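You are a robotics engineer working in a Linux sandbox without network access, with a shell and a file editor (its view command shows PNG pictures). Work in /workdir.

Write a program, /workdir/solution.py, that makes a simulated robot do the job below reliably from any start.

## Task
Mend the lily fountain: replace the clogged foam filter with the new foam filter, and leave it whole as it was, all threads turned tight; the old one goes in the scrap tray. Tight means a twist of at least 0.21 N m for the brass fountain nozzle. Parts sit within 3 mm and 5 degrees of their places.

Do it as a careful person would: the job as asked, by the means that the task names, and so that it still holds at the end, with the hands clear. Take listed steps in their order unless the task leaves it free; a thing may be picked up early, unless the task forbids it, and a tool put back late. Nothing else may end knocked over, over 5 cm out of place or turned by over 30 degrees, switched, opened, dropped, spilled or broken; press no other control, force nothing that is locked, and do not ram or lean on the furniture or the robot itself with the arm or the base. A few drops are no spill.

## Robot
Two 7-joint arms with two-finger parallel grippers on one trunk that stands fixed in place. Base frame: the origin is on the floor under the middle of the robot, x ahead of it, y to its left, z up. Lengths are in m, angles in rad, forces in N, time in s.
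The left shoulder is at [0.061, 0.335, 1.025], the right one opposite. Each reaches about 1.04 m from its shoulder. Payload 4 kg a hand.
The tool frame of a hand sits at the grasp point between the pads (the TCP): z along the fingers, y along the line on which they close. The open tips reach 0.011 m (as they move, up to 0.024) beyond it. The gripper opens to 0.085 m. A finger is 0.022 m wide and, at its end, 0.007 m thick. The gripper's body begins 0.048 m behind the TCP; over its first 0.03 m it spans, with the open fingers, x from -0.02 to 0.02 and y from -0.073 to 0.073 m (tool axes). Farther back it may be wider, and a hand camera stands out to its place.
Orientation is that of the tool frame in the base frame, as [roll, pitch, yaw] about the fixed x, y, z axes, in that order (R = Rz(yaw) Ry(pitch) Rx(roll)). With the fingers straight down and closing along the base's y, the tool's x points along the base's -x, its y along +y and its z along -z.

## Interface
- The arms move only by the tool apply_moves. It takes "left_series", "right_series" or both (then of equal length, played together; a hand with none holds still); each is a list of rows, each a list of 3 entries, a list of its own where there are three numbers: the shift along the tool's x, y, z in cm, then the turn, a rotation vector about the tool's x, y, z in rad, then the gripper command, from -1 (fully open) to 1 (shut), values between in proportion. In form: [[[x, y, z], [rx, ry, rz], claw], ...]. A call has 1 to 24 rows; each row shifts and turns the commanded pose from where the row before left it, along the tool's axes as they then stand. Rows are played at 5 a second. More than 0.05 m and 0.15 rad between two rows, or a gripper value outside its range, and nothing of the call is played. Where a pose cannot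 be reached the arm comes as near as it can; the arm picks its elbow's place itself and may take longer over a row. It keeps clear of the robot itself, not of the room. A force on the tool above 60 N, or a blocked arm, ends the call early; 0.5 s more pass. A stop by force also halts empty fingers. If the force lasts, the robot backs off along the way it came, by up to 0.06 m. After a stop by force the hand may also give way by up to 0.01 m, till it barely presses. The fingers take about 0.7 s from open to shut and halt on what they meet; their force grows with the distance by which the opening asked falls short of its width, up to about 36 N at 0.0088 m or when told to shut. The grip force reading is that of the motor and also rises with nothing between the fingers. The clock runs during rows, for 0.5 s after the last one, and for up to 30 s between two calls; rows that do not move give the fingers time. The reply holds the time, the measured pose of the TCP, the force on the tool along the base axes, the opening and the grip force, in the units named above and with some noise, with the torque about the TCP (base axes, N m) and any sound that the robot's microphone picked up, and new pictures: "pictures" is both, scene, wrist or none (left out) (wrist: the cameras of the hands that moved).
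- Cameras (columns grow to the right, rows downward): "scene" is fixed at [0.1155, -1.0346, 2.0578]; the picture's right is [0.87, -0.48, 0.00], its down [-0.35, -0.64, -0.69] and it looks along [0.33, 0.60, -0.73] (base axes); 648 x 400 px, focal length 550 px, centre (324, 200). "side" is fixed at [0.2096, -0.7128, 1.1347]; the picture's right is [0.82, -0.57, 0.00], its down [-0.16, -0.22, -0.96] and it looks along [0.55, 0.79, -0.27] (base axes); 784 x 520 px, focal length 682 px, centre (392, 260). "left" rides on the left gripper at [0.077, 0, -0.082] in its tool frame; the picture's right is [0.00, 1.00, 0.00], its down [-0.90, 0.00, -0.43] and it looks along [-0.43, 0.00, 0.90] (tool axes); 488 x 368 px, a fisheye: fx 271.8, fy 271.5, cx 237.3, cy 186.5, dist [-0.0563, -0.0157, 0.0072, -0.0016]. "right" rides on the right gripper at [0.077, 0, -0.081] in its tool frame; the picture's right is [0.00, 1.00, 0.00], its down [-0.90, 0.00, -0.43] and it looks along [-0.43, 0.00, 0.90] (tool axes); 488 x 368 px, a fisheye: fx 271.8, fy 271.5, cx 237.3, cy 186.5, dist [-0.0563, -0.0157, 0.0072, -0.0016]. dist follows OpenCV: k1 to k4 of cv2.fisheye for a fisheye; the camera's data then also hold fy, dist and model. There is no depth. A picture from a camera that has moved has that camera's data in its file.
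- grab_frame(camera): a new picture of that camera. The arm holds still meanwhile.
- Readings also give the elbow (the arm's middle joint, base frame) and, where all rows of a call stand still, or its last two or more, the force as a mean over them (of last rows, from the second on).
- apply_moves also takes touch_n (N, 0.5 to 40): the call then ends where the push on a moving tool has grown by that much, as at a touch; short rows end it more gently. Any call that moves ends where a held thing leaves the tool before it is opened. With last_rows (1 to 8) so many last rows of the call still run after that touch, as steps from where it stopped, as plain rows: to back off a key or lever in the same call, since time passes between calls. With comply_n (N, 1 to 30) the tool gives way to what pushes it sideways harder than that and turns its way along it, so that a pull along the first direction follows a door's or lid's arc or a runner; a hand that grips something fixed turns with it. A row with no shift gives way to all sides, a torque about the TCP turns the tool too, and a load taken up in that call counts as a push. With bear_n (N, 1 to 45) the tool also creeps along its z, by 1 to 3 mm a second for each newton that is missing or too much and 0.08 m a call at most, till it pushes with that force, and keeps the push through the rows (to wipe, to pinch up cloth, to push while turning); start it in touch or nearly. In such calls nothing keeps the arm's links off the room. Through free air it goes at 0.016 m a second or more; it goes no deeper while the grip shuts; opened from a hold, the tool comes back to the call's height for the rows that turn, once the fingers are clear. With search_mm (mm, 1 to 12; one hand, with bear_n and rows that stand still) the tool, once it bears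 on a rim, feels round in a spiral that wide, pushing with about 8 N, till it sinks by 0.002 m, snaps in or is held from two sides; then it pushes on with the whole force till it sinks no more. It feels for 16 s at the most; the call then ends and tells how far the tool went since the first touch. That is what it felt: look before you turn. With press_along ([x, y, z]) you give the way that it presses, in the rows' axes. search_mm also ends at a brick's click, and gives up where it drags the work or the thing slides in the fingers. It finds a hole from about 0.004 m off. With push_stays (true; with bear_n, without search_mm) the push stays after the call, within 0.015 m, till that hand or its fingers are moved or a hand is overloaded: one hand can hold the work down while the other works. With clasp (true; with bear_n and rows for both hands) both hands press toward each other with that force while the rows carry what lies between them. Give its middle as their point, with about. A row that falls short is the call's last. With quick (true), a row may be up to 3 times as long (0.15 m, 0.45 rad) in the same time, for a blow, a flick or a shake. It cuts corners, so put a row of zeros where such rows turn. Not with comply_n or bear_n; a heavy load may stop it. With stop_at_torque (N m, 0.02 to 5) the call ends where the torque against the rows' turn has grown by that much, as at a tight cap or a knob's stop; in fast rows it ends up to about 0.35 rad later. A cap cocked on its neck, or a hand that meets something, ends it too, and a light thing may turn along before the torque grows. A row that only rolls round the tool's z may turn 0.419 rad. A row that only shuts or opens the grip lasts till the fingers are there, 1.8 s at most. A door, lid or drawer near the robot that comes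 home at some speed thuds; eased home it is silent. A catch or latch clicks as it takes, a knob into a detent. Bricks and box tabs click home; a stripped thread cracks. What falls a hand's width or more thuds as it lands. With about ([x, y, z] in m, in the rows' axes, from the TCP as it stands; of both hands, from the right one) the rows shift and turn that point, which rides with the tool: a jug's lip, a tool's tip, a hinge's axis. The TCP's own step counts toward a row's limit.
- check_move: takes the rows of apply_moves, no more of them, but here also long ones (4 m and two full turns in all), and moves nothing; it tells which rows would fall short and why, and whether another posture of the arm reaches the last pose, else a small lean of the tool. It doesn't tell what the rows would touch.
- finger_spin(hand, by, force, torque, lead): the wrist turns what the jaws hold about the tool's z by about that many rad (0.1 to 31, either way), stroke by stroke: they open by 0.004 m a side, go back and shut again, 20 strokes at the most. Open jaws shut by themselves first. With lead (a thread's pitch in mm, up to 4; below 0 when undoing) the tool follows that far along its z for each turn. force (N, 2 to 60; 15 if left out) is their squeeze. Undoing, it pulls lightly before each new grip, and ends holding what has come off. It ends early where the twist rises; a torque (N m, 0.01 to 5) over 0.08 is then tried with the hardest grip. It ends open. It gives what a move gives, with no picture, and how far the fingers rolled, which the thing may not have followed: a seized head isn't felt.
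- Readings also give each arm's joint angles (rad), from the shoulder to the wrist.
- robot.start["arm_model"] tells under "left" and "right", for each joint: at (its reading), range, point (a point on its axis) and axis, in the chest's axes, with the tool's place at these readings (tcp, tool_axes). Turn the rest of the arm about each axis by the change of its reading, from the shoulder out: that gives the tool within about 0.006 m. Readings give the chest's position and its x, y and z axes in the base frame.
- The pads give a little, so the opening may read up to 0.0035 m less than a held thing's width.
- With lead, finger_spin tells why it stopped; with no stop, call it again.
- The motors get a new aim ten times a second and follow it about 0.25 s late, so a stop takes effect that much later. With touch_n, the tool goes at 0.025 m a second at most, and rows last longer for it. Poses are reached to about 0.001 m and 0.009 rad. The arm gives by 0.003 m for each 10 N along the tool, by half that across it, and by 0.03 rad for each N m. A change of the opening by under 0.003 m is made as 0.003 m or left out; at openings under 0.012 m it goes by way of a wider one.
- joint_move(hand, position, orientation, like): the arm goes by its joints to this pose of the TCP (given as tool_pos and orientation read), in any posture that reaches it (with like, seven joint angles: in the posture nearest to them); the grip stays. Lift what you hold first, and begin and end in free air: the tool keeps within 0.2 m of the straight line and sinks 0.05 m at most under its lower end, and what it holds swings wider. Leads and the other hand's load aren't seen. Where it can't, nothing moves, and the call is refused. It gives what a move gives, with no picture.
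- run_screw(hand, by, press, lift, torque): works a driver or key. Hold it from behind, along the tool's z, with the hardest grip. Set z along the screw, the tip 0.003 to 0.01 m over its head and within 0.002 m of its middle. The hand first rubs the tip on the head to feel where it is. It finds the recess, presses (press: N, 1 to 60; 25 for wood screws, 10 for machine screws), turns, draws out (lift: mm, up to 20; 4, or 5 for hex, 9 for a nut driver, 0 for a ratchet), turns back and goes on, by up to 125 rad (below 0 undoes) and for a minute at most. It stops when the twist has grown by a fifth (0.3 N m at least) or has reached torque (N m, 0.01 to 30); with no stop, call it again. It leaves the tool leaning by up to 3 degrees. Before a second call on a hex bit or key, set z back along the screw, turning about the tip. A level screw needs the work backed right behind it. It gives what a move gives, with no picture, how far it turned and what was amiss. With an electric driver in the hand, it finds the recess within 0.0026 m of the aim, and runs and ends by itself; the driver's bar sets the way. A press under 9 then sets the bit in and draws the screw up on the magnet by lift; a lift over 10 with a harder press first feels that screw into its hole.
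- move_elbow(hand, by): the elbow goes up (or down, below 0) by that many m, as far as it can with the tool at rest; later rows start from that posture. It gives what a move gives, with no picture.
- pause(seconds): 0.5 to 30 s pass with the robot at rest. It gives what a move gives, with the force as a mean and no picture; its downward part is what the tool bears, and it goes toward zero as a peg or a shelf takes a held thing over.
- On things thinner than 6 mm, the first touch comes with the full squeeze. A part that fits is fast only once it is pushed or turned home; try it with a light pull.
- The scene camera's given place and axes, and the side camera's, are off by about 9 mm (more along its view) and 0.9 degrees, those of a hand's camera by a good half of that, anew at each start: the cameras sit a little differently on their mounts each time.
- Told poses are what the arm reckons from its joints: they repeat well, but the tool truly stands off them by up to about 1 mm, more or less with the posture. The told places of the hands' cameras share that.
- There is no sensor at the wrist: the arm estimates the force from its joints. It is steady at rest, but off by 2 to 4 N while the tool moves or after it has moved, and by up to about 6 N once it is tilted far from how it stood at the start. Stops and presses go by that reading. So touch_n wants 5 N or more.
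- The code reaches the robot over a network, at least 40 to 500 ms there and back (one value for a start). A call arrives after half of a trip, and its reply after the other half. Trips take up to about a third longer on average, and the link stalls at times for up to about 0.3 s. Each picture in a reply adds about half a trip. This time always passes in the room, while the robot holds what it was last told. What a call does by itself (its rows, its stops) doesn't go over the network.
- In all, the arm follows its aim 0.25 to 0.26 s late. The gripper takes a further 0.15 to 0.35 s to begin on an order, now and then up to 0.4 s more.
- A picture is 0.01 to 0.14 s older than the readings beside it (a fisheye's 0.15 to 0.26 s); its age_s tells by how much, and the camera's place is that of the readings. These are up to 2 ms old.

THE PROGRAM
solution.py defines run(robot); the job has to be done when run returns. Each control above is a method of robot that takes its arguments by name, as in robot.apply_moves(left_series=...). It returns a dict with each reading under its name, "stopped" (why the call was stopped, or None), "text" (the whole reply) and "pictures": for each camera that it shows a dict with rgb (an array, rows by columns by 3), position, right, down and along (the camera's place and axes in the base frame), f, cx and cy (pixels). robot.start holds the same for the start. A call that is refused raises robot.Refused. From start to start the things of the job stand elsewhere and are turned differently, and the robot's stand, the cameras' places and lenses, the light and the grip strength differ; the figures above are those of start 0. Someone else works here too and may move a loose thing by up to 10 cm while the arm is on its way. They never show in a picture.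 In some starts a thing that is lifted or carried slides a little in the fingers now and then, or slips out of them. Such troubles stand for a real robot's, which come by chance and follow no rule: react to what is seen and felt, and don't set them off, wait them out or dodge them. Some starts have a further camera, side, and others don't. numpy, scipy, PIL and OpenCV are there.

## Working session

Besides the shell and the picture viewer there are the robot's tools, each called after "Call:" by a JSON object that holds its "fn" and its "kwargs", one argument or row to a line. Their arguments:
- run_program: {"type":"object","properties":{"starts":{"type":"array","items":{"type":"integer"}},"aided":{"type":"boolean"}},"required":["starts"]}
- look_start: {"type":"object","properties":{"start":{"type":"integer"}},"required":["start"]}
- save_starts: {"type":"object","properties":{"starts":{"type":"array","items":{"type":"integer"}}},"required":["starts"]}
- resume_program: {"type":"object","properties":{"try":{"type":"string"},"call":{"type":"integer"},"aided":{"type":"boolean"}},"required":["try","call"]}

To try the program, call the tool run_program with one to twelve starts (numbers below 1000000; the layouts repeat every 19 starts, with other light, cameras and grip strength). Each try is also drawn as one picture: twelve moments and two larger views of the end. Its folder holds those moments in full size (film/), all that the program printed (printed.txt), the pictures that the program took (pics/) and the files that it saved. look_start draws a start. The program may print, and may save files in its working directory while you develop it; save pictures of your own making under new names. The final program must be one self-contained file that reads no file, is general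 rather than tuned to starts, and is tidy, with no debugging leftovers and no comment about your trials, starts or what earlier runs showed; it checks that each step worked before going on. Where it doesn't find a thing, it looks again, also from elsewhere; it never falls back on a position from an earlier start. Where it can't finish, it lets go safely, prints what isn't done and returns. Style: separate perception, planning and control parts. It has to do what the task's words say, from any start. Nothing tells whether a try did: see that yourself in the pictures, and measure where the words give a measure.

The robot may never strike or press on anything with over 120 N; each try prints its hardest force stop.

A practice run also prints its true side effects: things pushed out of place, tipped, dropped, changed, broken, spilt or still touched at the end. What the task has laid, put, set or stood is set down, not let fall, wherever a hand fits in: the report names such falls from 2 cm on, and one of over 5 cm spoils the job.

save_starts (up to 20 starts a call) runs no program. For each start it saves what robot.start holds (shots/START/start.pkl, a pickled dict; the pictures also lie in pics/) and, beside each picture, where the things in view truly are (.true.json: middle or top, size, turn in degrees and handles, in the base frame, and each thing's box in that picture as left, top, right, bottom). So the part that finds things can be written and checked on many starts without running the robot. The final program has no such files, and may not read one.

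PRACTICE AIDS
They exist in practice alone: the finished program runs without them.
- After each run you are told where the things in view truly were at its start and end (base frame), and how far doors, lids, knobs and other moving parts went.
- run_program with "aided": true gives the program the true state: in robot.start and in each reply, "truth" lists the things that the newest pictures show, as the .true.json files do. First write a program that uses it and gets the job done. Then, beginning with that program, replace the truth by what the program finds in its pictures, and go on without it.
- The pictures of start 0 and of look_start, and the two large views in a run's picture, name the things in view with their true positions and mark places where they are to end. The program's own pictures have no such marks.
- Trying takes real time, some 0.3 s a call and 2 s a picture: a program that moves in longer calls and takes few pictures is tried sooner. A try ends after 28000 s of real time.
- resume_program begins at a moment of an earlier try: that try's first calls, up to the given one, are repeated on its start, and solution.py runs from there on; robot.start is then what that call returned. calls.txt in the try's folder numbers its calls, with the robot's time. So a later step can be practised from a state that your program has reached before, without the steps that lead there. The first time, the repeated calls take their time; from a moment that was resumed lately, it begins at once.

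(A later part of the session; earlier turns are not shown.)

```bash
cd /workdir; cat src/04_control.py
```

```text
# ------------------------------------------------------------------------------------ control

READY = Hand(np.array([0.46, 0.12, 1.09]), 0.0, 0.1)
READY_JOINTS = [0.1, 0.4, -0.5, 1.35, 0.2, 1.4, 2.5]
RIGHT_HAND_ASIDE = np.array([0.30, -0.45, 1.12])
OVERVIEWS = [Hand(p, outward(p) + swing, 0.15) for p, swing in
             ((np.array([0.50, 0.36, 1.08]), 0.2), (np.array([0.49, 0.12, 1.09]), 0.45), (np.array([0.45, -0.12, 1.08]), 0.7))]
WOUND = 2.7    # how far the last joint is turned either way in a stroke on the thread


def rows_between(start, goal, claw, step):
    """Rows for apply_moves that lead straight from one pose to another."""
    turn = rotvec(start.R.T @ goal.R)
    count = max(1, math.ceil(max(norm(goal.p - start.p) / step, norm(turn) / 0.13)))
    return [[((start.R @ rot(turn * k / count)).T @ (goal.p - start.p) * 100 / count).tolist(), (turn / count).tolist(), claw]
            for k in range(count)]


def tool_pose(reading, side):
    return Pose(np.array(reading[side + "_tool_pos"]), Rotation.from_euler("xyz", reading[side + "_orientation"]).as_matrix())


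class Arm:
    """The left arm. Moves return whether they were stopped, and raise Lost if the held part slips out."""

    def __init__(self, robot):
        self.robot, self.reading, self.claw = robot, robot.start, -1.0

    @property
    def pose(self):
        return tool_pose(self.reading, "left")

    @property
    def opening(self):
        return self.reading["left_gripper_width"]

    @property
    def feels_load(self):
        return self.reading["left_grip_force"] > 0.7 and self.opening > 0.004

    @property
    def joints(self):
        return self.reading["left_joint angles"]

    @property
    def hand(self):
        pose, joints = self.pose, self.joints
        wound = outward(pose.p) + 2.6 - joints[6] - joints[4] * math.cos(joints[5])
        azimuth = wound + wrap(bearing(pose.R[:, 1]) - math.pi / 2 - wound)
        return Hand(pose.p, azimuth, math.atan2(pose.R[:, 2] @ heading(azimuth), -pose.R[2, 2]))

    def note(self, reply):
        self.reading = reply
        if "left the tool" in (reply["stopped"] or "") and not self.feels_load:
            raise Lost
        return bool(reply["stopped"])

    def play(self, rows, **options):
        return any(self.note(self.robot.apply_moves(left_series=rows[k:k + 24], **options)) for k in range(0, len(rows), 24))

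    def wait(self, seconds):
        self.note(self.robot.pause(seconds=seconds))

    def follow(self, hands, step=0.035, **options):
        poses = [self.pose] + [hand.pose for hand in hands]
        return self.play([row for a, b in zip(poses, poses[1:]) for row in rows_between(a, b, self.claw, step)], **options)

    def shift(self, vector, step=0.02, **options):
        return self.play(rows_between(self.pose, self.pose.moved(vector), self.claw, step), **options)

    def is_at(self, hand, distance=0.006, angle=0.05):
        return norm(self.pose.p - hand.p) < distance and norm(rotvec(self.pose.R.T @ hand.pose.R)) < angle

    def creep(self, hand):
        """Goes to a pose close to things; it draws back up from an unforeseen touch."""
        if self.follow([hand], step=0.015, touch_n=12):
            self.shift(HOVER)
            raise Failure("something is in the way of the hand")

    def settle(self, hand):
        """Goes to a pose close by and works off what the arm falls short of it."""
        for _ in range(5):
            if self.is_at(hand, 0.0006, 0.008):
                break
            self.creep(self.hand.toward(hand, 0.8) if self.is_at(hand, 0.002) else hand)
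        if not self.is_at(hand, 0.003):
            raise Failure("the hand doesn't get to its place")

    def lower(self, height, force, step=0.004):
        """Goes straight down to this height of the TCP, or to a touch before it."""
        return self.shift((height - self.pose.p[2]) * UP, step, touch_n=force)

    def feel_for_hole(self):
        self.play([[[0, 0, 0], [0, 0, 0], self.claw]] * 4, bear_n=6, search_mm=4, press_along=(self.pose.R.T @ -UP).tolist())

    def grip(self, opening):
        claw = float(np.clip(1 - 2 * opening / FULL_OPENING, -1, 1))
        if claw != self.claw:
            self.claw = claw
            self.play([[[0, 0, 0], [0, 0, 0], claw]])

    def roll(self, angle, lead=0.0, step=0.41, **options):
        """Turns about the tool's z and follows a thread of this lead."""
        count = max(1, math.ceil(abs(angle) / step))
        return self.play([[[0, 0, 100 * lead * angle / count / (2 * math.pi)], [0, 0, angle / count], self.claw]] * count, **options)

    def wind(self, reading, **options):
        return self.roll(reading - self.joints[6], **options)

    def unwind(self):
        """Draws the hand up and back, and brings the arm into its usual posture from there."""
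        hand = self.hand
        high = hand.moved(max(min(READY.p[2], ceiling(hand)) - hand.p[2], 0.0) * UP)
        self.follow([high, replace(hand, p=flat(SHOULDER) + 0.45 * heading(outward(hand.p)) + READY.p[2] * UP)])
        orientation = Rotation.from_matrix(READY.pose.R).as_euler("xyz").tolist()
        try:
            self.note(self.robot.joint_move(hand="left", position=READY.p.tolist(), orientation=orientation, like=READY_JOINTS))
        except self.robot.Refused as refusal:
            raise Failure(f"the arm doesn't get back into its usual posture ({refusal})") from refusal

    def move_other_aside(self):
        pose = tool_pose(self.reading, "right")
        self.note(self.robot.apply_moves(right_series=rows_between(pose, Pose(RIGHT_HAND_ASIDE, pose.R), -1.0, 0.045)))


class Worker:
    """Looks at things, carries them and sets them down, and keeps the site up to date."""

    def __init__(self, robot):
        self.robot, self.arm = robot, Arm(robot)
        self.mount, self.white, self.site = np.zeros(6), None, None
        self.part = self.held = None    # the part in the fingers and its pose in the tool frame
        self.squashed = None            # a soft part's shape in the fingers
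        self.bias = None                # where the camera sees the held part, from where it is

    # Moving about

    def body(self):
        return loaded_points(self.part, self.held) if self.part else hand_points(round(self.arm.opening, 3))

    def travel(self, goal):
        """Goes to a pose over whatever is in the way; by way of the usual posture if the joints run out."""
        for _ in range(2):
            way = route(self.site, self.arm.hand, goal, self.body(), 0.015 if self.part else 0.025)
            if way:
                self.arm.follow(straightened(way), step=0.02 if self.part else 0.035)
                if self.arm.is_at(goal):
                    return
            self.arm.unwind()
        raise Failure("the arm doesn't reach its goal")

    # Looking

    def look(self):
        self.arm.wait(0.5)
        picture = self.robot.grab_frame(camera="left")["pictures"]["left"]
        if self.white is None:
            self.white = table_white(picture["rgb"])
        return View(picture, self.arm.pose, self.arm.opening, self.white, self.mount)

    def look_past_load(self, view=None):
        view = view or self.look()
        if self.part:
            view.hide((view.tool @ self.held).apply(self.part.shape.points))
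        return view

    def look_at(self, target, distance, sights):
        views = []
        for sight in sights:
            hand = viewpoint(self.site, target, distance, sight, self.body())
            if hand is not None:
                self.travel(hand)
                views.append(self.look_past_load())
        return views

    def overview(self, shift=np.zeros(3)):
        views = []
        for hand in OVERVIEWS:
            if self.site:
                self.travel(hand.moved(shift))
            else:
                self.arm.follow([hand.moved(shift)], step=0.045)
            views.append(self.look_past_load())
        return views

    def calibrate(self, views, foot, poses):
        for _ in range(2):
            self.mount, foot, poses, support = calibrate(views, self.mount, foot, poses)
            for view in views:
                view.remount(self.mount)
        return foot, poses, support

    def find_fountain_again(self):
        foot = find_basin(self.overview(), self.site.foot, 0.12)
        if foot is None:
            raise Failure("the fountain isn't to be seen")
        self.site.foot = foot

    def fountain_stayed(self, view):
        """Checks the fountain's place in a close view and follows it if it has moved."""
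        pose, support = fit([view], BASIN, Pose(self.site.foot), (0.005, 0.005, 0))
        if support < 0.2:
            self.find_fountain_again()
            return False
        if norm(pose.p - self.site.foot) > 0.003:
            self.site.foot = pose.p
            return False
        return True

    def locate_tray(self):
        """Finds the tray from close by; from high up first, if it isn't where it was last seen."""
        site = self.site
        points = grid_points(site.table)
        for attempt in range(3):
            if site.tray is None or attempt:
                views = self.overview()
                if site.tray is None or attempt > 1:
                    places = tray_places(bare_table(views, site.foot), site.foot)
                else:
                    places = points[distances(site.tray.p) < 0.13][::3]
                site.tray = find_tray(views, places) or site.tray
            if site.tray is not None:
                tray = find_tray(self.look_at(site.tray.p, 0.27, [STRAIGHT_ON]), points[distances(site.tray.p) < 0.03])
                if tray is not None and norm(tray.p - site.tray.p) < 0.015:
                    site.tray = tray
                    site.explain(tray.p, math.hypot(*TRAY[:2]) / 2)
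                    return
        raise Failure("the scrap tray isn't to be seen")

    def inspect(self, part, guess):
        """Looks at a loose part from all round. Returns its pose, or None if it isn't there."""
        site, middle = self.site, guess.on_axis(part.shape.height / 2)
        views = self.look_at(middle, 0.17 + 2 * part.shape.radius, ALL_ROUND)
        found = find_part(views, part, site.table, site.open_table() & (distances(middle) < 0.07)) if len(views) > 1 else []
        return next((pose for pose, support in found if support > 0.4), None)

    def search(self, part):
        """Looks for a part whose place isn't known: all over the table, then into the fountain. Returns whether it was found."""
        site = self.site
        for looks in (self.overview, lambda: self.look_at(site.foot + 0.06 * UP, 0.25, ALL_ROUND)):
            for guess, support in find_part(looks(), part, site.table, site.open_table())[:2]:
                pose = self.inspect(part, guess) if support > 0.18 else None
                if pose is not None:
                    site.record(part, pose)
                    return True
        return False

    def still_there(self, part):
        """Fits a loose part anew from where the hand is. One that lies askew may be hidden from here, and is given the benefit."""
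        site = self.site
        stands = site.stands(part)
        shift, lean = ((0.01, 0.01, 0), 0) if stands else ((0.004, 0.004, 0.0005), (0.03, 0.03, 0.1))
        pose, support = fit([self.look()], part.shape, site.loose[part], shift, lean)
        if support > 0.45:
            site.loose[part] = pose
        elif stands:
            site.lose(part)
        return site.loose[part] is not None

    def check_load(self):
        """Makes sure that the part is still held and sees how it lies in the fingers now. Returns the view.

        How far off squashed foam is can't be told from its size; only changes from the first look count.
        """
        view, part = self.look(), self.part
        expected = self.held @ self.bias if self.bias else self.held
        seen, support = fit_held(view, part, self.squashed or part.shape, expected)
        if not self.arm.feels_load and (support < 0.5 or norm(seen.p - expected.p) > 0.005):
            raise Lost
        if support > 0.3:
            self.bias = self.bias or self.held.inverse() @ seen
            self.held = seen @ self.bias.inverse()
        return view

    # Taking and setting down

    def close_on(self, part, pose):
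        """Shuts the fingers on a part and takes it off the site's books."""
        self.arm.grip(part.squeeze)
        self.part, self.held = part, held_by(self.arm.hand, part, pose)
        self.squashed = part.shape.squashed(self.arm.opening + 0.001) if part.soft else None
        self.bias = None if part.soft else Pose(np.zeros(3))
        self.site.loose.pop(part, None)

    def let_go(self):
        """Opens the fingers a little. Returns the pose in which the part was left."""
        pose, width = self.arm.pose @ self.held, max(self.arm.opening, self.part.width)
        self.part = self.held = None
        self.arm.grip(width + 0.009)
        return pose

    def pick_up(self, part, hand):
        """Takes a loose part in the planned grip. Returns False if it has moved too far for that."""
        site, arm = self.site, self.arm
        planned = site.loose[part]
        arm.grip(part.opening)
        self.travel(hand.moved(HOVER))
        for above in (True, False):
            if not self.still_there(part) or norm(site.loose[part].p - planned.p) > 0.008:
                arm.shift((hand.p + HOVER - arm.pose.p)[2] * UP)
                return False
            aim = hand.moved(flat(site.loose[part].on_axis(part.hold) - planned.on_axis(part.hold)))
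            if above:
                arm.creep(aim.moved(HOVER / 2))
                arm.lower(aim.p[2], 7)
                if arm.pose.p[2] > aim.p[2] + 0.008:
                    arm.shift(HOVER)
                    site.lose(part)
                    raise Failure(f"the fingers don't get round the {part.name}")
            elif norm(flat(aim.p - arm.pose.p)) > 0.001:
                arm.shift(flat(aim.p - arm.pose.p), 0.003)
        self.close_on(part, site.loose[part])
        arm.shift(0.015 * UP, 0.008)
        self.check_load()
        return True

    def set_down(self, hand):
        """Rests the held part where this hand would, lets go and sees that it stays."""
        site, arm, part = self.site, self.arm, self.part
        planned = hand.pose @ self.held
        spot = flat(planned.on_axis(part.shape.height / 2)) + hand.pose.apply(self.body())[:, 2].min() * UP
        self.travel(hand.moved(0.015 * UP))
        self.check_load()
        tilt = upright_tilt(self.held)
        level = planned.lean < 0.3 and abs(tilt - hand.tilt) < 0.4 and can_stand(part, self.held)
        hand = placing(part, self.held, spot, hand.azimuth, tilt if level else hand.tilt)
        arm.creep(hand.moved(0.01 * UP))
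        for force in (5, 8):
            arm.lower(hand.p[2] - (0.0015 if part.soft else 0.004), force, 0.003)
            if arm.pose.p[2] < hand.p[2] + 0.004:
                break
        else:
            arm.shift(HOVER)
            raise Failure(f"something is in the way of the {part.name}")
        pose = self.let_go()
        arm.shift(HOVER)
        pose, support = fit([self.look()], part.shape, pose, (0.004, 0.004, 0.001), (0.05, 0.05, 0.05))
        site.record(part, pose) if support > 0.45 else site.lose(part)

    def park(self):
        hand = resting_place(self.site, self.part, self.held, self.arm.hand)
        if hand is None:
            raise Failure(f"there is no room for the {self.part.name}")
        self.set_down(hand)

    def rescue(self, part):
        """Takes a part as it lies and sets it down better. Returns False if the hand can't get at it."""
        hand = rescue_grip(self.site, part)
        if hand is not None and self.pick_up(part, hand):
            self.park()
        return hand is not None
```

```bash
cd /workdir; cat src/05_job.py
```

```text
class Mender(Worker):
    """The job itself: one step at a time, chosen from how things stand."""

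    def __init__(self, robot):
        super().__init__(robot)
        self.whole_views = []    # of the fountain before it is taken apart
        self.tight = False

    @property
    def azimuth(self):
        return outward(self.site.foot) + USUAL_SWING

    def survey(self):
        """Finds the fountain, the free table, the tray and the new filter, and calibrates the camera."""
        for shift in ((0, 0, 0), (0.06, 0.05, -0.03), (0, -0.05, 0.05)):
            views = self.overview(np.array(shift))
            foot = find_fountain(views)
            if foot is None:
                continue
            poses = {part: fit_lobes(views, part.shape, Pose(foot + part.seat * UP), 0.005)[0] for part in FOUND[2:]}
            foot, poses, _ = self.calibrate(views, foot, poses)
            close = []
            for back, height, swing, tilt in ((0.09, 0.27, 0.3, 0.3), (0.07, 0.25, 1.7, 0.15), (0.02, 0.25, 0.45, 0.6)):
                self.arm.follow([Hand(foot - back * heading(outward(foot)) + height * UP, outward(foot) + swing, tilt)])
                close.append(self.look())
            foot, poses, support = self.calibrate(views + close, foot, poses)
            if support > 0.5:
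                break
        else:
            raise Failure("the fountain isn't to be seen")
        homes = {part: Pose(part.seat * UP, poses[part].R if part in poses else np.eye(3)) for part in (NEW, *FOUND)}
        bare = bare_table(views, foot)
        self.site = site = Site(foot, homes, bare)
        self.whole_views = views + close
        site.tray = find_tray(views, tray_places(bare, foot))
        if site.tray is not None:
            site.explain(site.tray.p, math.hypot(*TRAY[:2]) / 2)
        found = [pose for pose, support in find_part(views, NEW, site.table, site.open_table()) if support > 0.5]
        site.record(NEW, found[0]) if found else site.lose(NEW)

    # The nozzle's thread

    def reach_over_pipe(self, part):
        """Brings the open hand over the top part and makes sure that the fountain is where it was."""
        self.arm.grip(part.opening)
        lowest = SMALL if part is NOZZLE else part
        for _ in range(4):
            self.travel(gripping(lowest, self.site.seat(lowest), self.azimuth).moved(HOVER))
            view = self.look()
            if self.fountain_stayed(view):
                return view
        raise Failure("the fountain doesn't stay in its place")

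    def on_nozzle(self, rise=0.0, azimuth=None):
        return gripping(NOZZLE, self.site.seat(NOZZLE).moved(rise * UP), self.arm.hand.azimuth if azimuth is None else azimuth)

    def surround_nozzle(self):
        """Sets the open fingers round the nozzle. Returns the view from above."""
        view = self.reach_over_pipe(NOZZLE)
        self.arm.creep(self.on_nozzle(0.002, self.azimuth))
        return view

    def centre_on_nozzle(self):
        """Views from all sides, with the fingers round the nozzle, tell exactly where its axis is."""
        site, arm = self.site, self.arm
        views = [self.surround_nozzle()]
        for reading in (-1.8, 0.4, WOUND):
            arm.wind(reading)
            views.append(self.look())
        views, self.whole_views = self.whole_views + views, []
        foot, poses, support = self.calibrate(views, site.foot, {part: site.home(part) for part in FOUND[2:]})
        if support < 0.5:
            raise Failure("the fountain doesn't look as it should")
        site.foot = foot
        arm.settle(self.on_nozzle())

    def nozzle_rise(self):
        """How far the nozzle between the fingers is above its seat, as seen."""
        seat = self.site.seat(NOZZLE)
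        pose, support = fit([self.look()], NOZZLE.shape, seat, (0, 0, 0.005), spans=(20, 10, 5, 3))
        return pose.p[2] - seat.p[2] if support > 0.3 else None

    def unscrew(self):
        """Turns the nozzle back stroke by stroke till a light pull lifts it, and takes it off the pipe."""
        site, arm = self.site, self.arm
        self.centre_on_nozzle()
        for stroke in range(10):
            self.close_on(NOZZLE, site.seat(NOZZLE).moved((arm.pose.p[2] - self.on_nozzle().p[2]) * UP))
            if stroke == 0:
                self.note_home(NOZZLE)
            arm.wind(-WOUND, lead=THREAD_PITCH)
            rise = arm.pose.p[2] - self.on_nozzle().p[2]
            if not arm.shift(0.006 * UP, 0.002, touch_n=7):
                break
            arm.shift((self.on_nozzle(rise).p[2] - arm.pose.p[2]) * UP)
            self.let_go()
            arm.wind(WOUND)
            arm.settle(self.on_nozzle(min(0.001 * (stroke + 1), 0.004)))
        else:
            self.leave_nozzle()
            raise Failure("the nozzle doesn't come off")
        site.stack.pop()
        self.tight = False
        arm.shift((site.table + PIPE_TOP + 0.005 - (arm.pose @ self.held).p[2]) * UP, 0.005)

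    def screw_tight(self):
        """Turns the nozzle down its thread till the twist rises, and proves that it is home and tight."""
        arm = self.arm
        if not arm.is_at(self.on_nozzle(), 0.012, 0.2):
            self.surround_nozzle()
        arm.creep(self.on_nozzle(0.004))
        for _ in range(12):
            arm.grip(NOZZLE.width + 0.01)
            arm.wind(-WOUND)
            rise = self.nozzle_rise()
            if rise is None:
                break
            arm.settle(self.on_nozzle(min(max(rise, 0.0), 0.005)))
            arm.grip(0.0)
            if arm.wind(WOUND, lead=THREAD_PITCH, stop_at_torque=0.25) and self.holds_twist():
                rise = self.nozzle_rise()
                self.tight = rise is not None and rise < 0.0015
                break
        self.leave_nozzle()
        if rise is None:
            self.site.lose(NOZZLE)
        elif not self.tight:
            self.unscrew()
            raise Failure("the nozzle doesn't screw home")

    def holds_twist(self):
        """Turns on slowly with the hardest grip, and has the wrist try the twist. Ends with open fingers."""
        arm = self.arm
        arm.grip(NOZZLE.width + 0.01)
        arm.wind(0.0)
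        arm.settle(self.on_nozzle())
        arm.grip(0.0)
        arm.roll(0.4, step=0.05)
        arm.note(self.robot.finger_spin(hand="left", by=1.5, force=20, torque=0.27, lead=THREAD_PITCH * 1000))
        reached = "rose to the torque" in (arm.reading["stopped"] or "")
        arm.claw = 1.0
        arm.grip(NOZZLE.opening)
        return reached

    def leave_nozzle(self):
        arm = self.arm
        arm.grip(NOZZLE.opening)
        arm.roll(arm.hand.azimuth - self.azimuth)
        arm.follow([gripping(SMALL, self.site.seat(SMALL), self.azimuth).moved(HOVER)], step=0.012)

    # The parts that slide on the pipe

    def note_home(self, part):
        """Remembers where a part just gripped is seen to sit, as the aim for putting it back."""
        site = self.site
        pose = self.check_load().tool @ self.held
        if norm(pose.p - site.seat(part).p) < 0.003 and pose.lean < 0.06:
            site.homes[part] = pose.moved(-site.foot)

    def check_seated(self, part):
        """Makes sure from over the pipe that this part is the top one and sits on its seat."""
        view, seat = self.reach_over_pipe(part), self.site.seat(part)
        pose, support = fit([view], part.shape, seat, (0, 0.001, 0.01), 0, rot(self.azimuth * UP), (24, 12, 6, 3))
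        if support < 0.25 or abs(pose.p[2] - seat.p[2]) > 0.003:
            self.site.lose(part)
            raise Failure(f"the {part.name} doesn't sit right")

    def slide_off(self, part):
        site, arm = self.site, self.arm
        self.check_seated(part)
        pose = site.seat(part)
        hand = gripping(part, pose, self.azimuth)
        arm.settle(hand)
        self.close_on(part, pose)
        site.stack.pop()
        if part not in (OLD, NEW):    # the basin's wall hides a filter from the camera
            self.note_home(part)
        arm.shift((site.table + PIPE_TOP + 0.01 - pose.p[2]) * UP, 0.015)
        self.check_load()

    def over_pipe(self):
        """The hand that holds its part just over the pipe's tip, turned as the part was before."""
        home = self.site.home(self.part)
        aim = home.moved((PIPE_TOP + 0.005 - self.part.seat) * UP)
        tilt = upright_tilt(self.held)
        if abs(tilt - self.part.tilt) < 0.05:
            tilt = self.part.tilt
        hand = Hand(np.zeros(3), self.azimuth, tilt)
        if self.part.shape.lobed:
            turn = wrap(bearing(home.R[:, 0]) - bearing((hand.pose @ self.held).R[:, 0]), math.pi / 4)
            hand = replace(hand, azimuth=hand.azimuth + turn)
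        return hand.moved(aim.p - (hand.pose @ self.held).p)

    def line_up(self):
        """Holds the part over the pipe's tip. Returns False if it has slid too far in the fingers to go on."""
        for _ in range(5):
            self.travel(self.over_pipe())
            view = self.check_load()
            if not fit_for_pipe(self.part, self.held):
                return False
            if self.fountain_stayed(self.look_past_load(view)):
                self.arm.settle(self.over_pipe())
                return True
        raise Failure("the fountain doesn't stay in its place")

    def slide_on(self):
        """Threads the held part onto the pipe, lowers it to its seat and lets go."""
        arm, part = self.arm, self.part
        top = self.over_pipe().p[2]
        seated = top - (PIPE_TOP + 0.005 - part.seat)
        if part.soft:
            self.push_filter_home(seated)
        else:
            slack = 0.0065 if part is NOZZLE else 0.003
            for force in (6, 8, 8, 8):
                arm.lower(seated - 0.003, force, 0.005)
                if arm.pose.p[2] < seated + slack:
                    break
                arm.feel_for_hole()
            if arm.pose.p[2] > seated + slack:
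                arm.shift((top - arm.pose.p[2]) * UP)
                raise Failure(f"the {part.name} doesn't go onto the pipe")
        self.let_go()
        self.site.stack.append(part)

    def push_filter_home(self, height):
        """The core widens the squeezed foam, which can feel like a slip; the picture afterwards tells."""
        for force in (6, 10, 14):
            try:
                self.arm.lower(height - 0.002, force, 0.005)
            except Lost:
                if self.arm.pose.p[2] > height + CORE_TOP:
                    raise
            if self.arm.pose.p[2] < height + 0.001:
                break

    def put_on(self):
        part = self.part
        if not self.line_up():
            return
        self.slide_on()
        if part is not NOZZLE:
            self.arm.shift(HOVER)
            self.check_seated(part)

    # The old filter

    def scrap(self):
        """Sets the held filter in the tray; on the table instead, for a steeper grip, if the hand doesn't get in."""
        site = self.site
        self.locate_tray()
        self.check_load()
        tilt, relief = resting_tilt(OLD, self.held), site.relief(0.0)
        hands = (placing(OLD, self.held, site.tray.p + TRAY_FLOOR * UP, azimuth, tilt) for azimuth in swings(site.tray.p))
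        hand = next((hand for hand in hands if workable(hand, relief, hand_points(OLD.width))), None)
        if hand is None:
            self.park()
        else:
            self.set_down(hand)
            self.locate_tray()

    # Choosing what to do next

    def take_off_top(self):
        part = self.site.stack[-1]
        self.unscrew() if part is NOZZLE else self.slide_off(part)

    def fetch(self, part):
        hand = rescue_grip(self.site, part) if part is OLD else working_grip(self.site, part)
        if hand is not None:
            self.pick_up(part, hand)
        elif not self.rescue(part):
            raise Failure(f"the {part.name} can't be reached")

    def recover(self, astray):
        """Looks for the parts that are lost and stands up those that lie askew. What can't be got at may be under the top part."""
        site = self.site
        if any(self.search(part) if site.loose[part] is None else self.rescue(part) for part in astray):
            return
        if not site.stack:
            raise Failure(f"the {astray[0].name} can't be {'found' if site.loose[astray[0]] is None else 'reached'}")
        self.take_off_top()
        for part in astray:
            if site.loose[part] is not None and norm(flat(site.loose[part].p - site.foot)) < BASIN.radius:
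                site.lose(part)    # to be seen anew, now that less hides it

    def wanted(self):
        """The part that has to be moved next, once those that have to come off are off. None when all is done."""
        stack = self.site.stack
        if not self.site.in_tray(OLD):
            return OLD
        return MENDED[len(stack)] if len(stack) < len(MENDED) else None

    def step(self):
        """Does the next thing that is due. Returns False when nothing is."""
        site = self.site
        astray = [part for part in site.loose if not site.stands(part) and not (part is OLD and site.in_tray(part))]
        in_order = tuple(site.stack) == MENDED[:len(site.stack)]
        if self.part is OLD:
            self.scrap()
        elif self.part:
            due = in_order and not astray and self.part is self.wanted()
            self.put_on() if due and fit_for_pipe(self.part, self.held) else self.park()
        elif astray:
            self.recover(astray)
        elif not in_order:
            self.take_off_top()
        elif self.wanted():
            self.fetch(self.wanted())
        elif not self.tight:
            self.screw_tight()
        else:
            return False
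        return True

    def mend(self):
        self.arm.move_other_aside()
        if abs(self.arm.hand.azimuth) > math.pi:
            self.arm.unwind()
        self.survey()
        failures = 0
        for _ in range(90):
            try:
                if not self.step():
                    return
            except Lost:
                part = self.part or self.site.stack[-1]
                print(f"The {part.name} has slipped out of the fingers.")
                self.part = self.held = None
                self.site.lose(part)
                self.arm.grip(part.opening)
            except Failure as failure:
                failures += 1
                if failures > 5:
                    raise
                print(f"Trying again: {failure}.")
        raise Failure("the job takes too many steps")

    def withdraw(self):
        """Sets down whatever is still held and takes the hand out of the way."""
        if self.part:
            self.park()
        if self.site:
            self.travel(READY)


def run(robot):
    mender = Mender(robot)
    try:
        mender.mend()
        print("The fountain is mended and the clogged filter is in the scrap tray.")
    except (Failure, robot.Refused) as failure:
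        print(f"Not done: {failure}.")
    try:
        mender.withdraw()
    except (Failure, Lost, robot.Refused) as failure:
        print(f"The hand couldn't withdraw: {failure}.")
```

```bash
cd /workdir; cat src/02_perception.py src/02b_table.py
```

```text
# --------------------------------------------------------------------------------- perception

def ramp(x, zero, one):
    return np.clip((x - zero) / (one - zero), 0, 1)


# How well a pixel fits each colour, from log(red / green), log(blue / green) and its brightness.
COLOURS = {
    "blue": lambda a, b, v: ramp(a, -0.2, -0.35) * ramp(b, 0.2, 0.33),
    "teal": lambda a, b, v: ramp(a, -0.1, -0.22) * ramp(abs(b - 0.02), 0.2, 0.13),
    "green": lambda a, b, v: ramp(a, -0.17, -0.3) * ramp(b, -0.12, -0.22),
    "pink": lambda a, b, v: ramp(a, 0.15, 0.3) * ramp(b, -0.08, 0.0),
    "brass": lambda a, b, v: ramp(b, -0.35, -0.6) * ramp(a, 0.0, 0.1) * ramp(v, 0.08, 0.14),
    "brown": lambda a, b, v: ramp(abs(a - 0.1), 0.16, 0.09) * ramp(abs(b + 0.52), 0.26, 0.17),
    "black": lambda a, b, v: ramp(np.hypot(a, b + 0.03), 0.22, 0.13) * ramp(v, 0.7, 0.2),
}


def table_white(rgb):
    """The colour of the pale surface that fills most of a picture from above."""
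    pixels = rgb[40:230, 60:430].reshape(-1, 3).astype(float)
    bright = pixels.mean(1) > np.percentile(pixels.mean(1), 40)
    return np.median(pixels[bright & (np.ptp(pixels, axis=1) < 0.4 * pixels.max(1))], axis=0)


def sample(image, uv):
    return cv2.remap(image, uv[..., 0].astype("f4"), uv[..., 1].astype("f4"), cv2.INTER_LINEAR,
                     borderMode=cv2.BORDER_REPLICATE)


class View:
    """A picture of the hand's fisheye camera. The mount is the error of its told place and axes."""

    def __init__(self, picture, tool, opening, white, mount):
        self.lens, self.tool, self.opening = picture, tool, opening
        left, _, right = np.linalg.svd(np.array([picture["right"], picture["down"], picture["along"]]).T)
        self.told = Pose(np.array(picture["position"]), left @ right)
        self.image = (cv2.GaussianBlur(picture["rgb"].astype("f4"), (0, 0), 0.7) + 2) / (white + 2).astype("f4")
        log = np.log(self.image)
        self.chroma = (log[..., 0] - log[..., 1], log[..., 2] - log[..., 1], self.image.max(2))
        self.maps = {}
        self.remount(mount)

    def camera(self, mount):
        return self.told @ Pose(mount[:3], rot(mount[3:6]))

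    def remount(self, mount):
        self.pose = self.camera(mount)
        rows, columns = np.indices(self.image.shape[:2])
        self.hidden = np.hypot(columns - self.lens["cx"], rows - self.lens["cy"]) > 0.96 * self.lens["f"]
        for box in finger_boxes(self.opening):
            self.hide(self.tool.apply(np.array(list(itertools.product(*box.T)))))

    def hide(self, points):
        """Leaves out what lies behind the convex hull of these points."""
        mask = np.zeros(self.hidden.shape, "u1")
        cv2.fillConvexPoly(mask, cv2.convexHull(np.round(self.project(points)).astype("i4")), 1)
        self.hidden |= cv2.dilate(mask, np.ones((9, 9), "u1")) > 0

    def colour(self, name):
        if name not in self.maps:
            self.maps[name] = COLOURS[name](*self.chroma).astype("f4")
        return self.maps[name]

    def distorted(self, angle):
        return angle * np.polyval([*self.lens["dist"][::-1], 1], np.minimum(angle, 1.3) ** 2)

    def pixels(self, points):
        """Projects points given in the camera's frame."""
        radius = np.hypot(points[..., 0], points[..., 1]) + 1e-12
        scale = self.distorted(np.arctan2(radius, points[..., 2])) / radius
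        return np.stack([self.lens["cx"] + self.lens["f"] * scale * points[..., 0],
                         self.lens["cy"] + self.lens["fy"] * scale * points[..., 1]], -1)

    def project(self, points):
        return self.pixels(self.pose.inverse().apply(points))

    def sees(self, uv):
        height, width = self.hidden.shape
        u, v = np.round(uv).astype(int).reshape(-1, 2).T
        seen = (u >= 3) & (u < width - 3) & (v >= 3) & (v < height - 3)
        seen[seen] = ~self.hidden[v[seen], u[seen]]
        return seen.reshape(uv.shape[:-1])

    def ray(self, u, v):
        x, y = (u - self.lens["cx"]) / self.lens["f"], (v - self.lens["cy"]) / self.lens["fy"]
        angles = np.linspace(0, 1.3, 261)
        angle = np.interp(math.hypot(x, y), self.distorted(angles), angles)
        return self.pose.R @ (math.sin(angle) * heading(math.atan2(y, x)) + math.cos(angle) * UP)

    def patches(self, colour, most=4):
        """The rays through the largest patches of a colour."""
        mask = ((self.colour(colour) > 0.5) & ~self.hidden).astype("u1")
        _, _, stats, middles = cv2.connectedComponentsWithStats(cv2.morphologyEx(mask, cv2.MORPH_OPEN, np.ones((3, 3))))
        order = 1 + np.argsort(-stats[1:, cv2.CC_STAT_AREA])
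        return [self.ray(*middles[i]) for i in order[:most] if stats[i, cv2.CC_STAT_AREA] >= 20]


def outline(view, shape, placed):
    """Points along the visible outline of a shape placed in the camera's frame.

    Returns them in the shape's frame, as pixels, and their outward normals in the picture.
    """
    loops = []
    for piece in shape.pieces:
        uv = view.pixels(placed.apply(piece))
        hull = cv2.convexHull(uv.astype("f4"), returnPoints=False)[:, 0]
        hull = np.r_[hull, hull[0]]
        arc = np.r_[0, np.cumsum(np.linalg.norm(np.diff(uv[hull], axis=0), axis=1))]
        along = np.linspace(0, arc[-1], int(np.clip(arc[-1] / 3, 16, 220)), endpoint=False)
        k = np.searchsorted(arc, along, side="right") - 1
        share = ((along - arc[k]) / np.maximum(arc[k + 1] - arc[k], 1e-9))[:, None]
        points = piece[hull[k]] * (1 - share) + piece[hull[k + 1]] * share
        edge = view.pixels(placed.apply(points))
        tangent = np.roll(edge, -1, 0) - np.roll(edge, 1, 0)
        normals = np.c_[tangent[:, 1], -tangent[:, 0]] / (np.linalg.norm(tangent, axis=1)[:, None] + 1e-12)
        on_surface = abs(wrap(hull[k + 1] - hull[k], Shape.STEPS)) <= 2    # no chord from lobe to lobe
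        loops.append((points, edge, normals, on_surface))
    kept = []
    for points, edge, normals, keep in loops:
        keep = keep & view.sees(edge)
        for _, other, other_normals, _ in loops:
            if other is not edge:
                keep &= (edge @ other_normals.T - (other * other_normals).sum(1)).max(1) > 1.0
        kept.append((points[keep], edge[keep], normals[keep]))
    return [np.vstack(column) for column in zip(*kept)]


def find_edges(view, colour, uv, normals, span):
    """How many pixels out along each normal the colour ends, and whether it does so within the span."""
    if not len(uv):
        return np.zeros(0), np.zeros(0, bool)
    step = 0.5
    offsets = np.arange(-span - 4, span + 4 + step, step)
    lines = uv[:, None] + offsets[None, :, None] * normals[:, None]
    profile = ndimage.gaussian_filter1d(sample(view.image, lines), 1.2, axis=1)
    slope = np.linalg.norm(np.gradient(profile, axis=1), axis=2)
    fits = ndimage.uniform_filter1d(sample(view.colour(colour), lines), 5, axis=1)
    contrast = np.roll(fits, 5, 1) - np.roll(fits, -5, 1)
    peak = (slope >= np.roll(slope, 1, 1)) & (slope > np.roll(slope, -1, 1))
    usable = peak & (abs(offsets) <= span) & (contrast > 0.3) & view.sees(lines)
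    score = usable * np.sqrt(slope) * contrast * np.exp(-0.5 * (offsets / span) ** 2)
    rows, best = np.arange(len(uv)), np.clip(score.argmax(1), 1, len(offsets) - 2)
    before, at, after = slope[rows, best - 1], slope[rows, best], slope[rows, best + 1]
    between = np.clip(0.5 * (before - after) / np.minimum(before - 2 * at + after, -1e-9), -1, 1)
    return offsets[best] + step * between, score[rows, best] > 0


def refine(layout, sigma, spans):
    """Fits parameters so that the outlines meet the edges in the pictures, from coarse to fine.

    layout(x) lists (view, shape, its pose in the camera's frame); sigma is how far each parameter
    is expected to stray from 0. Returns the parameters and the share of the outlines that fits.
    """
    sigma = np.array(sigma, float)
    x = np.zeros(len(sigma))
    for span in spans:
        matches, total = [], 0
        for view, shape, placed in layout(x):
            points, uv, normals = outline(view, shape, placed)
            offsets, found = find_edges(view, shape.colour, uv, normals, span)
            matches.append((points[found], (uv + offsets[:, None] * normals)[found], normals[found]))
            total += len(points)

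        def misses(x):
            return np.concatenate([((view.pixels(placed.apply(points)) - edges) * normals).sum(1)
                                   for (view, _, placed), (points, edges, normals) in zip(layout(x), matches)])

        for _ in range(3):
            miss = misses(x)
            slopes = np.array([(misses(x + step) - miss) / 1e-3 for step in np.diag(sigma * 1e-3)])
            weighted = slopes / (1 + (miss / max(0.6, span / 5)) ** 2)
            x = x - sigma * np.linalg.solve(weighted @ slopes.T + np.eye(len(x)), weighted @ miss + x / sigma)
    return x, (abs(misses(x)) < 1.5).sum() / max(total, 20)


def fit(views, shape, guess, shift, lean=0.0, axes=np.eye(3), spans=(14, 8, 4, 3)):
    """The pose of a shape near a guess, and the share of its outline that fits.

    shift and lean are the expected errors along the three axes and about them.
    """
    sigma = np.r_[np.broadcast_to(shift, 3), np.broadcast_to(lean, 3), 0.1 * shape.lobed]
    free = np.flatnonzero(sigma)

    def pose(x):
        full = np.zeros(7)
        full[free] = x
        spun = Pose(guess.p, guess.R @ rot(full[6] * UP))
        return spun.turned(axes @ full[3:6], guess.on_axis(shape.height / 2)).moved(axes @ full[:3])

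    def layout(x):
        placed = pose(x)
        return [(view, shape, view.pose.inverse() @ placed) for view in views]

    x, support = refine(layout, sigma[free], spans)
    return pose(x), support


def fit_lobes(views, shape, guess, shift, lean=0.0):
    """As fit, for a dish whose turn about its axis isn't known yet."""
    guesses = [Pose(guess.p, guess.R @ rot(k * math.pi / 16 * UP)) for k in range(-2, 2)] if shape.lobed else [guess]
    return max((fit(views, shape, g, shift, lean) for g in guesses), key=lambda result: result[1])


def fit_held(view, part, shape, held):
    """The pose in the tool frame of a part between the pads, which can slide and turn only along them."""
    def near(guess, shift, lean):
        return fit([view], shape, view.tool @ guess, (shift, 0.0005, shift), (0, lean, 0), view.tool.R, (20, 10, 5, 3))

    pose, support = near(held, 0.003, 0.05)
    if support < 0.5:
        sunk = (held.moved(view.tool.R.T @ UP * -sink) for sink in (0.0, 0.008))
        guesses = [pose.turned([0, turn, 0], pose.on_axis(part.hold)) for pose in sunk for turn in (-0.35, 0.0, 0.35)]
        other, other_support = max((near(guess, 0.006, 0.2) for guess in guesses), key=lambda result: result[1])
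        if other_support > support + 0.15:
            pose, support = other, other_support
    return view.tool.inverse() @ pose, support


def crossings(views, colour):
    """Points where the rays to patches of a colour in two views meet."""
    points = []
    for first, second in itertools.combinations(views, 2):
        for a, b in itertools.product(first.patches(colour), second.patches(colour)):
            s, t = np.linalg.lstsq(np.c_[a, -b], second.pose.p - first.pose.p, rcond=None)[0]
            p, q = first.pose.p + s * a, second.pose.p + t * b
            if a @ b < 0.995 and min(s, t) > 0.05 and norm(p - q) < 0.025:
                points.append((p + q) / 2)
    return points


def find_fountain(views):
    """Roughly where the middle of the whole fountain's foot is, or None."""
    def layout(foot):
        return [(view, shape, view.pose.inverse() @ Pose(foot + seat * UP)) for view in views
                for shape, seat in ((BASIN, 0.0), (LARGE.shape, LARGE.seat), (SMALL.shape, SMALL.seat))]

    best, best_support = None, 0.2
    for point in crossings(views, SMALL.shape.colour)[:12]:
        guess = point - (SMALL.seat + 0.02) * UP
        shift, support = refine(lambda x: layout(guess + x), [0.02] * 3, (12, 8, 4))
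        if support > best_support:
            best, best_support = guess + shift, support
    return best


def calibrate(views, mount, foot, poses):
    """Fits the camera's mount and the fountain's place together, from views of the whole fountain.

    Returns the mount, the foot, the poses of the given parts and the share of the outlines that fits.
    """
    def placed(x):
        return {part: Pose(foot + x[6:9] + part.seat * UP, pose.R @ rot(turn * part.shape.lobed * UP))
                for (part, pose), turn in zip(poses.items(), x[9:])}

    def layout(x):
        things = [(BASIN, Pose(foot + x[6:9]))] + [(part.shape, pose) for part, pose in placed(x).items()]
        cameras = [view.camera(mount + x[:6]).inverse() for view in views]
        return [(view, shape, camera @ pose) for view, camera in zip(views, cameras) for shape, pose in things]

    x, support = refine(layout, [0.005] * 3 + [0.01] * 3 + [0.01] * 3 + [0.1] * len(poses), (16, 10, 6, 4, 3))
    return mount + x[:6], foot + x[6:9], placed(x), support


CELL, CORNER, CELLS = 0.0025, np.array([0.1, -0.8]), (480, 720)    # a grid over the table; rows go along x
GRID = CORNER + CELL * np.dstack(np.indices(CELLS))


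def cell_of(points):
    return tuple(np.clip(np.round((points[..., i] - CORNER[i]) / CELL).astype(int), 0, CELLS[i] - 1) for i in (0, 1))


def grid_points(height):
    return np.dstack([GRID, np.full(CELLS, height)])


def distances(point):
    """How far each cell is from a point, on the level."""
    return np.hypot(GRID[..., 0] - point[0], GRID[..., 1] - point[1])


def disc(radius):
    size = 2 * round(radius / CELL) + 1
    return cv2.getStructuringElement(cv2.MORPH_ELLIPSE, (size, size))


def slopes(image):
    """How fast an image changes from row to row and from column to column."""
    return [cv2.Sobel(image, cv2.CV_32F, *order) / 8 for order in ((0, 1), (1, 0))]


def bare_table(views, foot):
    """The grid cells where the smooth, pale surface on which the fountain stands is seen."""
    points = grid_points(foot[2])
    around = abs(distances(foot) - 0.18) < 0.05
    bare = np.zeros(CELLS, bool)
    for view in views:
        a, b, brightness = view.chroma
        smooth = np.hypot(*slopes(np.log(view.image))).mean(2) < 0.022
        pale = (np.hypot(a, b) < 0.13) & (brightness > 0.55) & ~view.hidden
        _, regions = cv2.connectedComponents(cv2.erode((smooth & pale).astype("u1"), np.ones((3, 3))), connectivity=4)
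        uv = view.project(points)
        regions = cv2.remap(regions.astype("f4"), uv.astype("f4"), None, cv2.INTER_NEAREST).astype(int) * view.sees(uv)
        counts = np.bincount(regions[around & (regions > 0)], minlength=1)
        if counts.max() > 0.22 * around.sum():
            bare |= regions == counts.argmax()
    return cv2.morphologyEx(bare.astype("u1"), cv2.MORPH_CLOSE, disc(0.015)) > 0


def tray_places(bare, foot):
    """Points of the grid where a thing of the tray's size is surrounded by bare table."""
    ring = (disc(0.115) - np.pad(disc(0.09), round(0.025 / CELL))).astype("f4")
    surrounded = cv2.filter2D(bare.astype("f4"), -1, ring / ring.sum()) > 0.5
    return grid_points(foot[2])[surrounded & ~bare & (distances(foot) > BASIN.radius + TRAY[1] / 2)]


def find_tray(views, places):
    """The tray's pose, by the upper and lower edges of its four walls, or None. Its middle is at one of the places."""
    if not len(places):
        return None
    table = places[0, 2]
    maps = []
    for view, height in itertools.product(views, (TRAY_FLOOR / 2, TRAY[2])):
        uv = view.project(grid_points(table + height))
        maps.append((*slopes(np.log(sample(view.image.mean(2), uv))), view.sees(uv)))
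    along = np.linspace(-0.4, 0.4, 8)[:, None]
    best, best_score = None, 0.25
    for turn in np.arange(0, math.pi, math.pi / 36):
        walls = []
        for k in range(4):
            out, lengthwise = heading(turn + k * math.pi / 2), heading(turn + (k + 1) * math.pi / 2)
            cells = cell_of(places[:, None] + (TRAY[k % 2] / 2 - 0.0015) * out + TRAY[1 - k % 2] * along * lengthwise)
            total = count = 0
            for by_x, by_y, seen in maps:
                slope = np.stack([by_x[cells], by_y[cells]], -1)
                edge = np.clip((abs(slope @ out[:2]) - 2 * abs(slope @ lengthwise[:2])) / 0.06, 0, 1)
                total, count = total + (edge * seen[cells]).sum(1), count + seen[cells].sum(1)
            walls.append(total / np.maximum(count, len(along)))
        scores = np.sort(walls, axis=0).T @ [0.35, 0.3, 0.2, 0.15]    # the faintest wall counts most
        if scores.max() > best_score:
            best, best_score = Pose(places[scores.argmax()], rot(turn * UP)), scores.max()
    return best


def likely_middles(views, shape, table, ground):
    """Points over the ground to which patches of a shape's colour lead, those on which most views agree first."""
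    points = crossings(views, shape.colour)
    for view in views:
        points += [view.pose.p + ray * (table + shape.height / 2 - view.pose.p[2]) / ray[2]
                   for ray in view.patches(shape.colour) if ray[2] < -0.25]
    points = [point for point in points if ground[cell_of(point)] and -0.015 < point[2] - table < 0.21]
    middles = []
    for point in sorted(points, key=lambda point: -sum(norm(point - other) < 0.012 for other in points)):
        if all(norm(point - middle) > 0.018 for middle in middles):
            middles.append(point)
    return middles


def find_part(views, part, table, ground):
    """The likely poses of a loose part, however it lies, each with the share of its outline that fits; the best first.

    Only places over the given ground count, which rules out the drawings on the leaflet.
    """
    shape = part.shape
    turns = [np.eye(3), rot([math.pi, 0, 0])] + [rot(math.pi / 2 * heading(k * math.pi / 4)) for k in range(8)]

    def ranked(fits):
        """A squat part's outline is much the same at two leans, so the level one is favoured."""
        possible = [(pose, support) for pose, support in fits
                    if ground[cell_of(pose.p)] and -0.008 < pose.apply(shape.points)[:, 2].min() - table < 0.18]
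        return sorted(possible, key=lambda result: -result[1] - 0.04 * (abs(result[0].R[2, 2]) > 0.99))

    fits = []
    for middle in likely_middles(views, shape, table, ground)[:5]:
        rough = ranked(fit(views, shape, Pose(middle - shape.height / 2 * turn[:, 2], turn), 0.01, 0.3, spans=(14, 8, 4)) for turn in turns)
        fits += ranked(fit_lobes(views, shape, pose, 0.005, 0.2) for pose, _ in rough[:3])[:1]
    found = []
    for pose, support in ranked(fits):
        if part in (OLD, NEW) and pose.lean > math.pi / 2:    # a filter's two ends are alike
            pose = pose @ Pose(shape.height * UP, rot([math.pi, 0, 0]))
        if all(norm(pose.p - other.p) > 0.05 for other, _ in found):
            found.append((pose, support))
    return found


def find_basin(views, near, reach):
    """The foot of the basin within reach of a point on the table, or None."""
    steps = np.arange(-reach, reach + 1e-6, 0.03)
    fits = [fit(views, BASIN, Pose(near + (x, y, 0)), (0.02, 0.02, 0)) for x in steps for y in steps]
    pose, support = max(fits, key=lambda result: result[1])
    return pose.p if support > 0.25 else None
```

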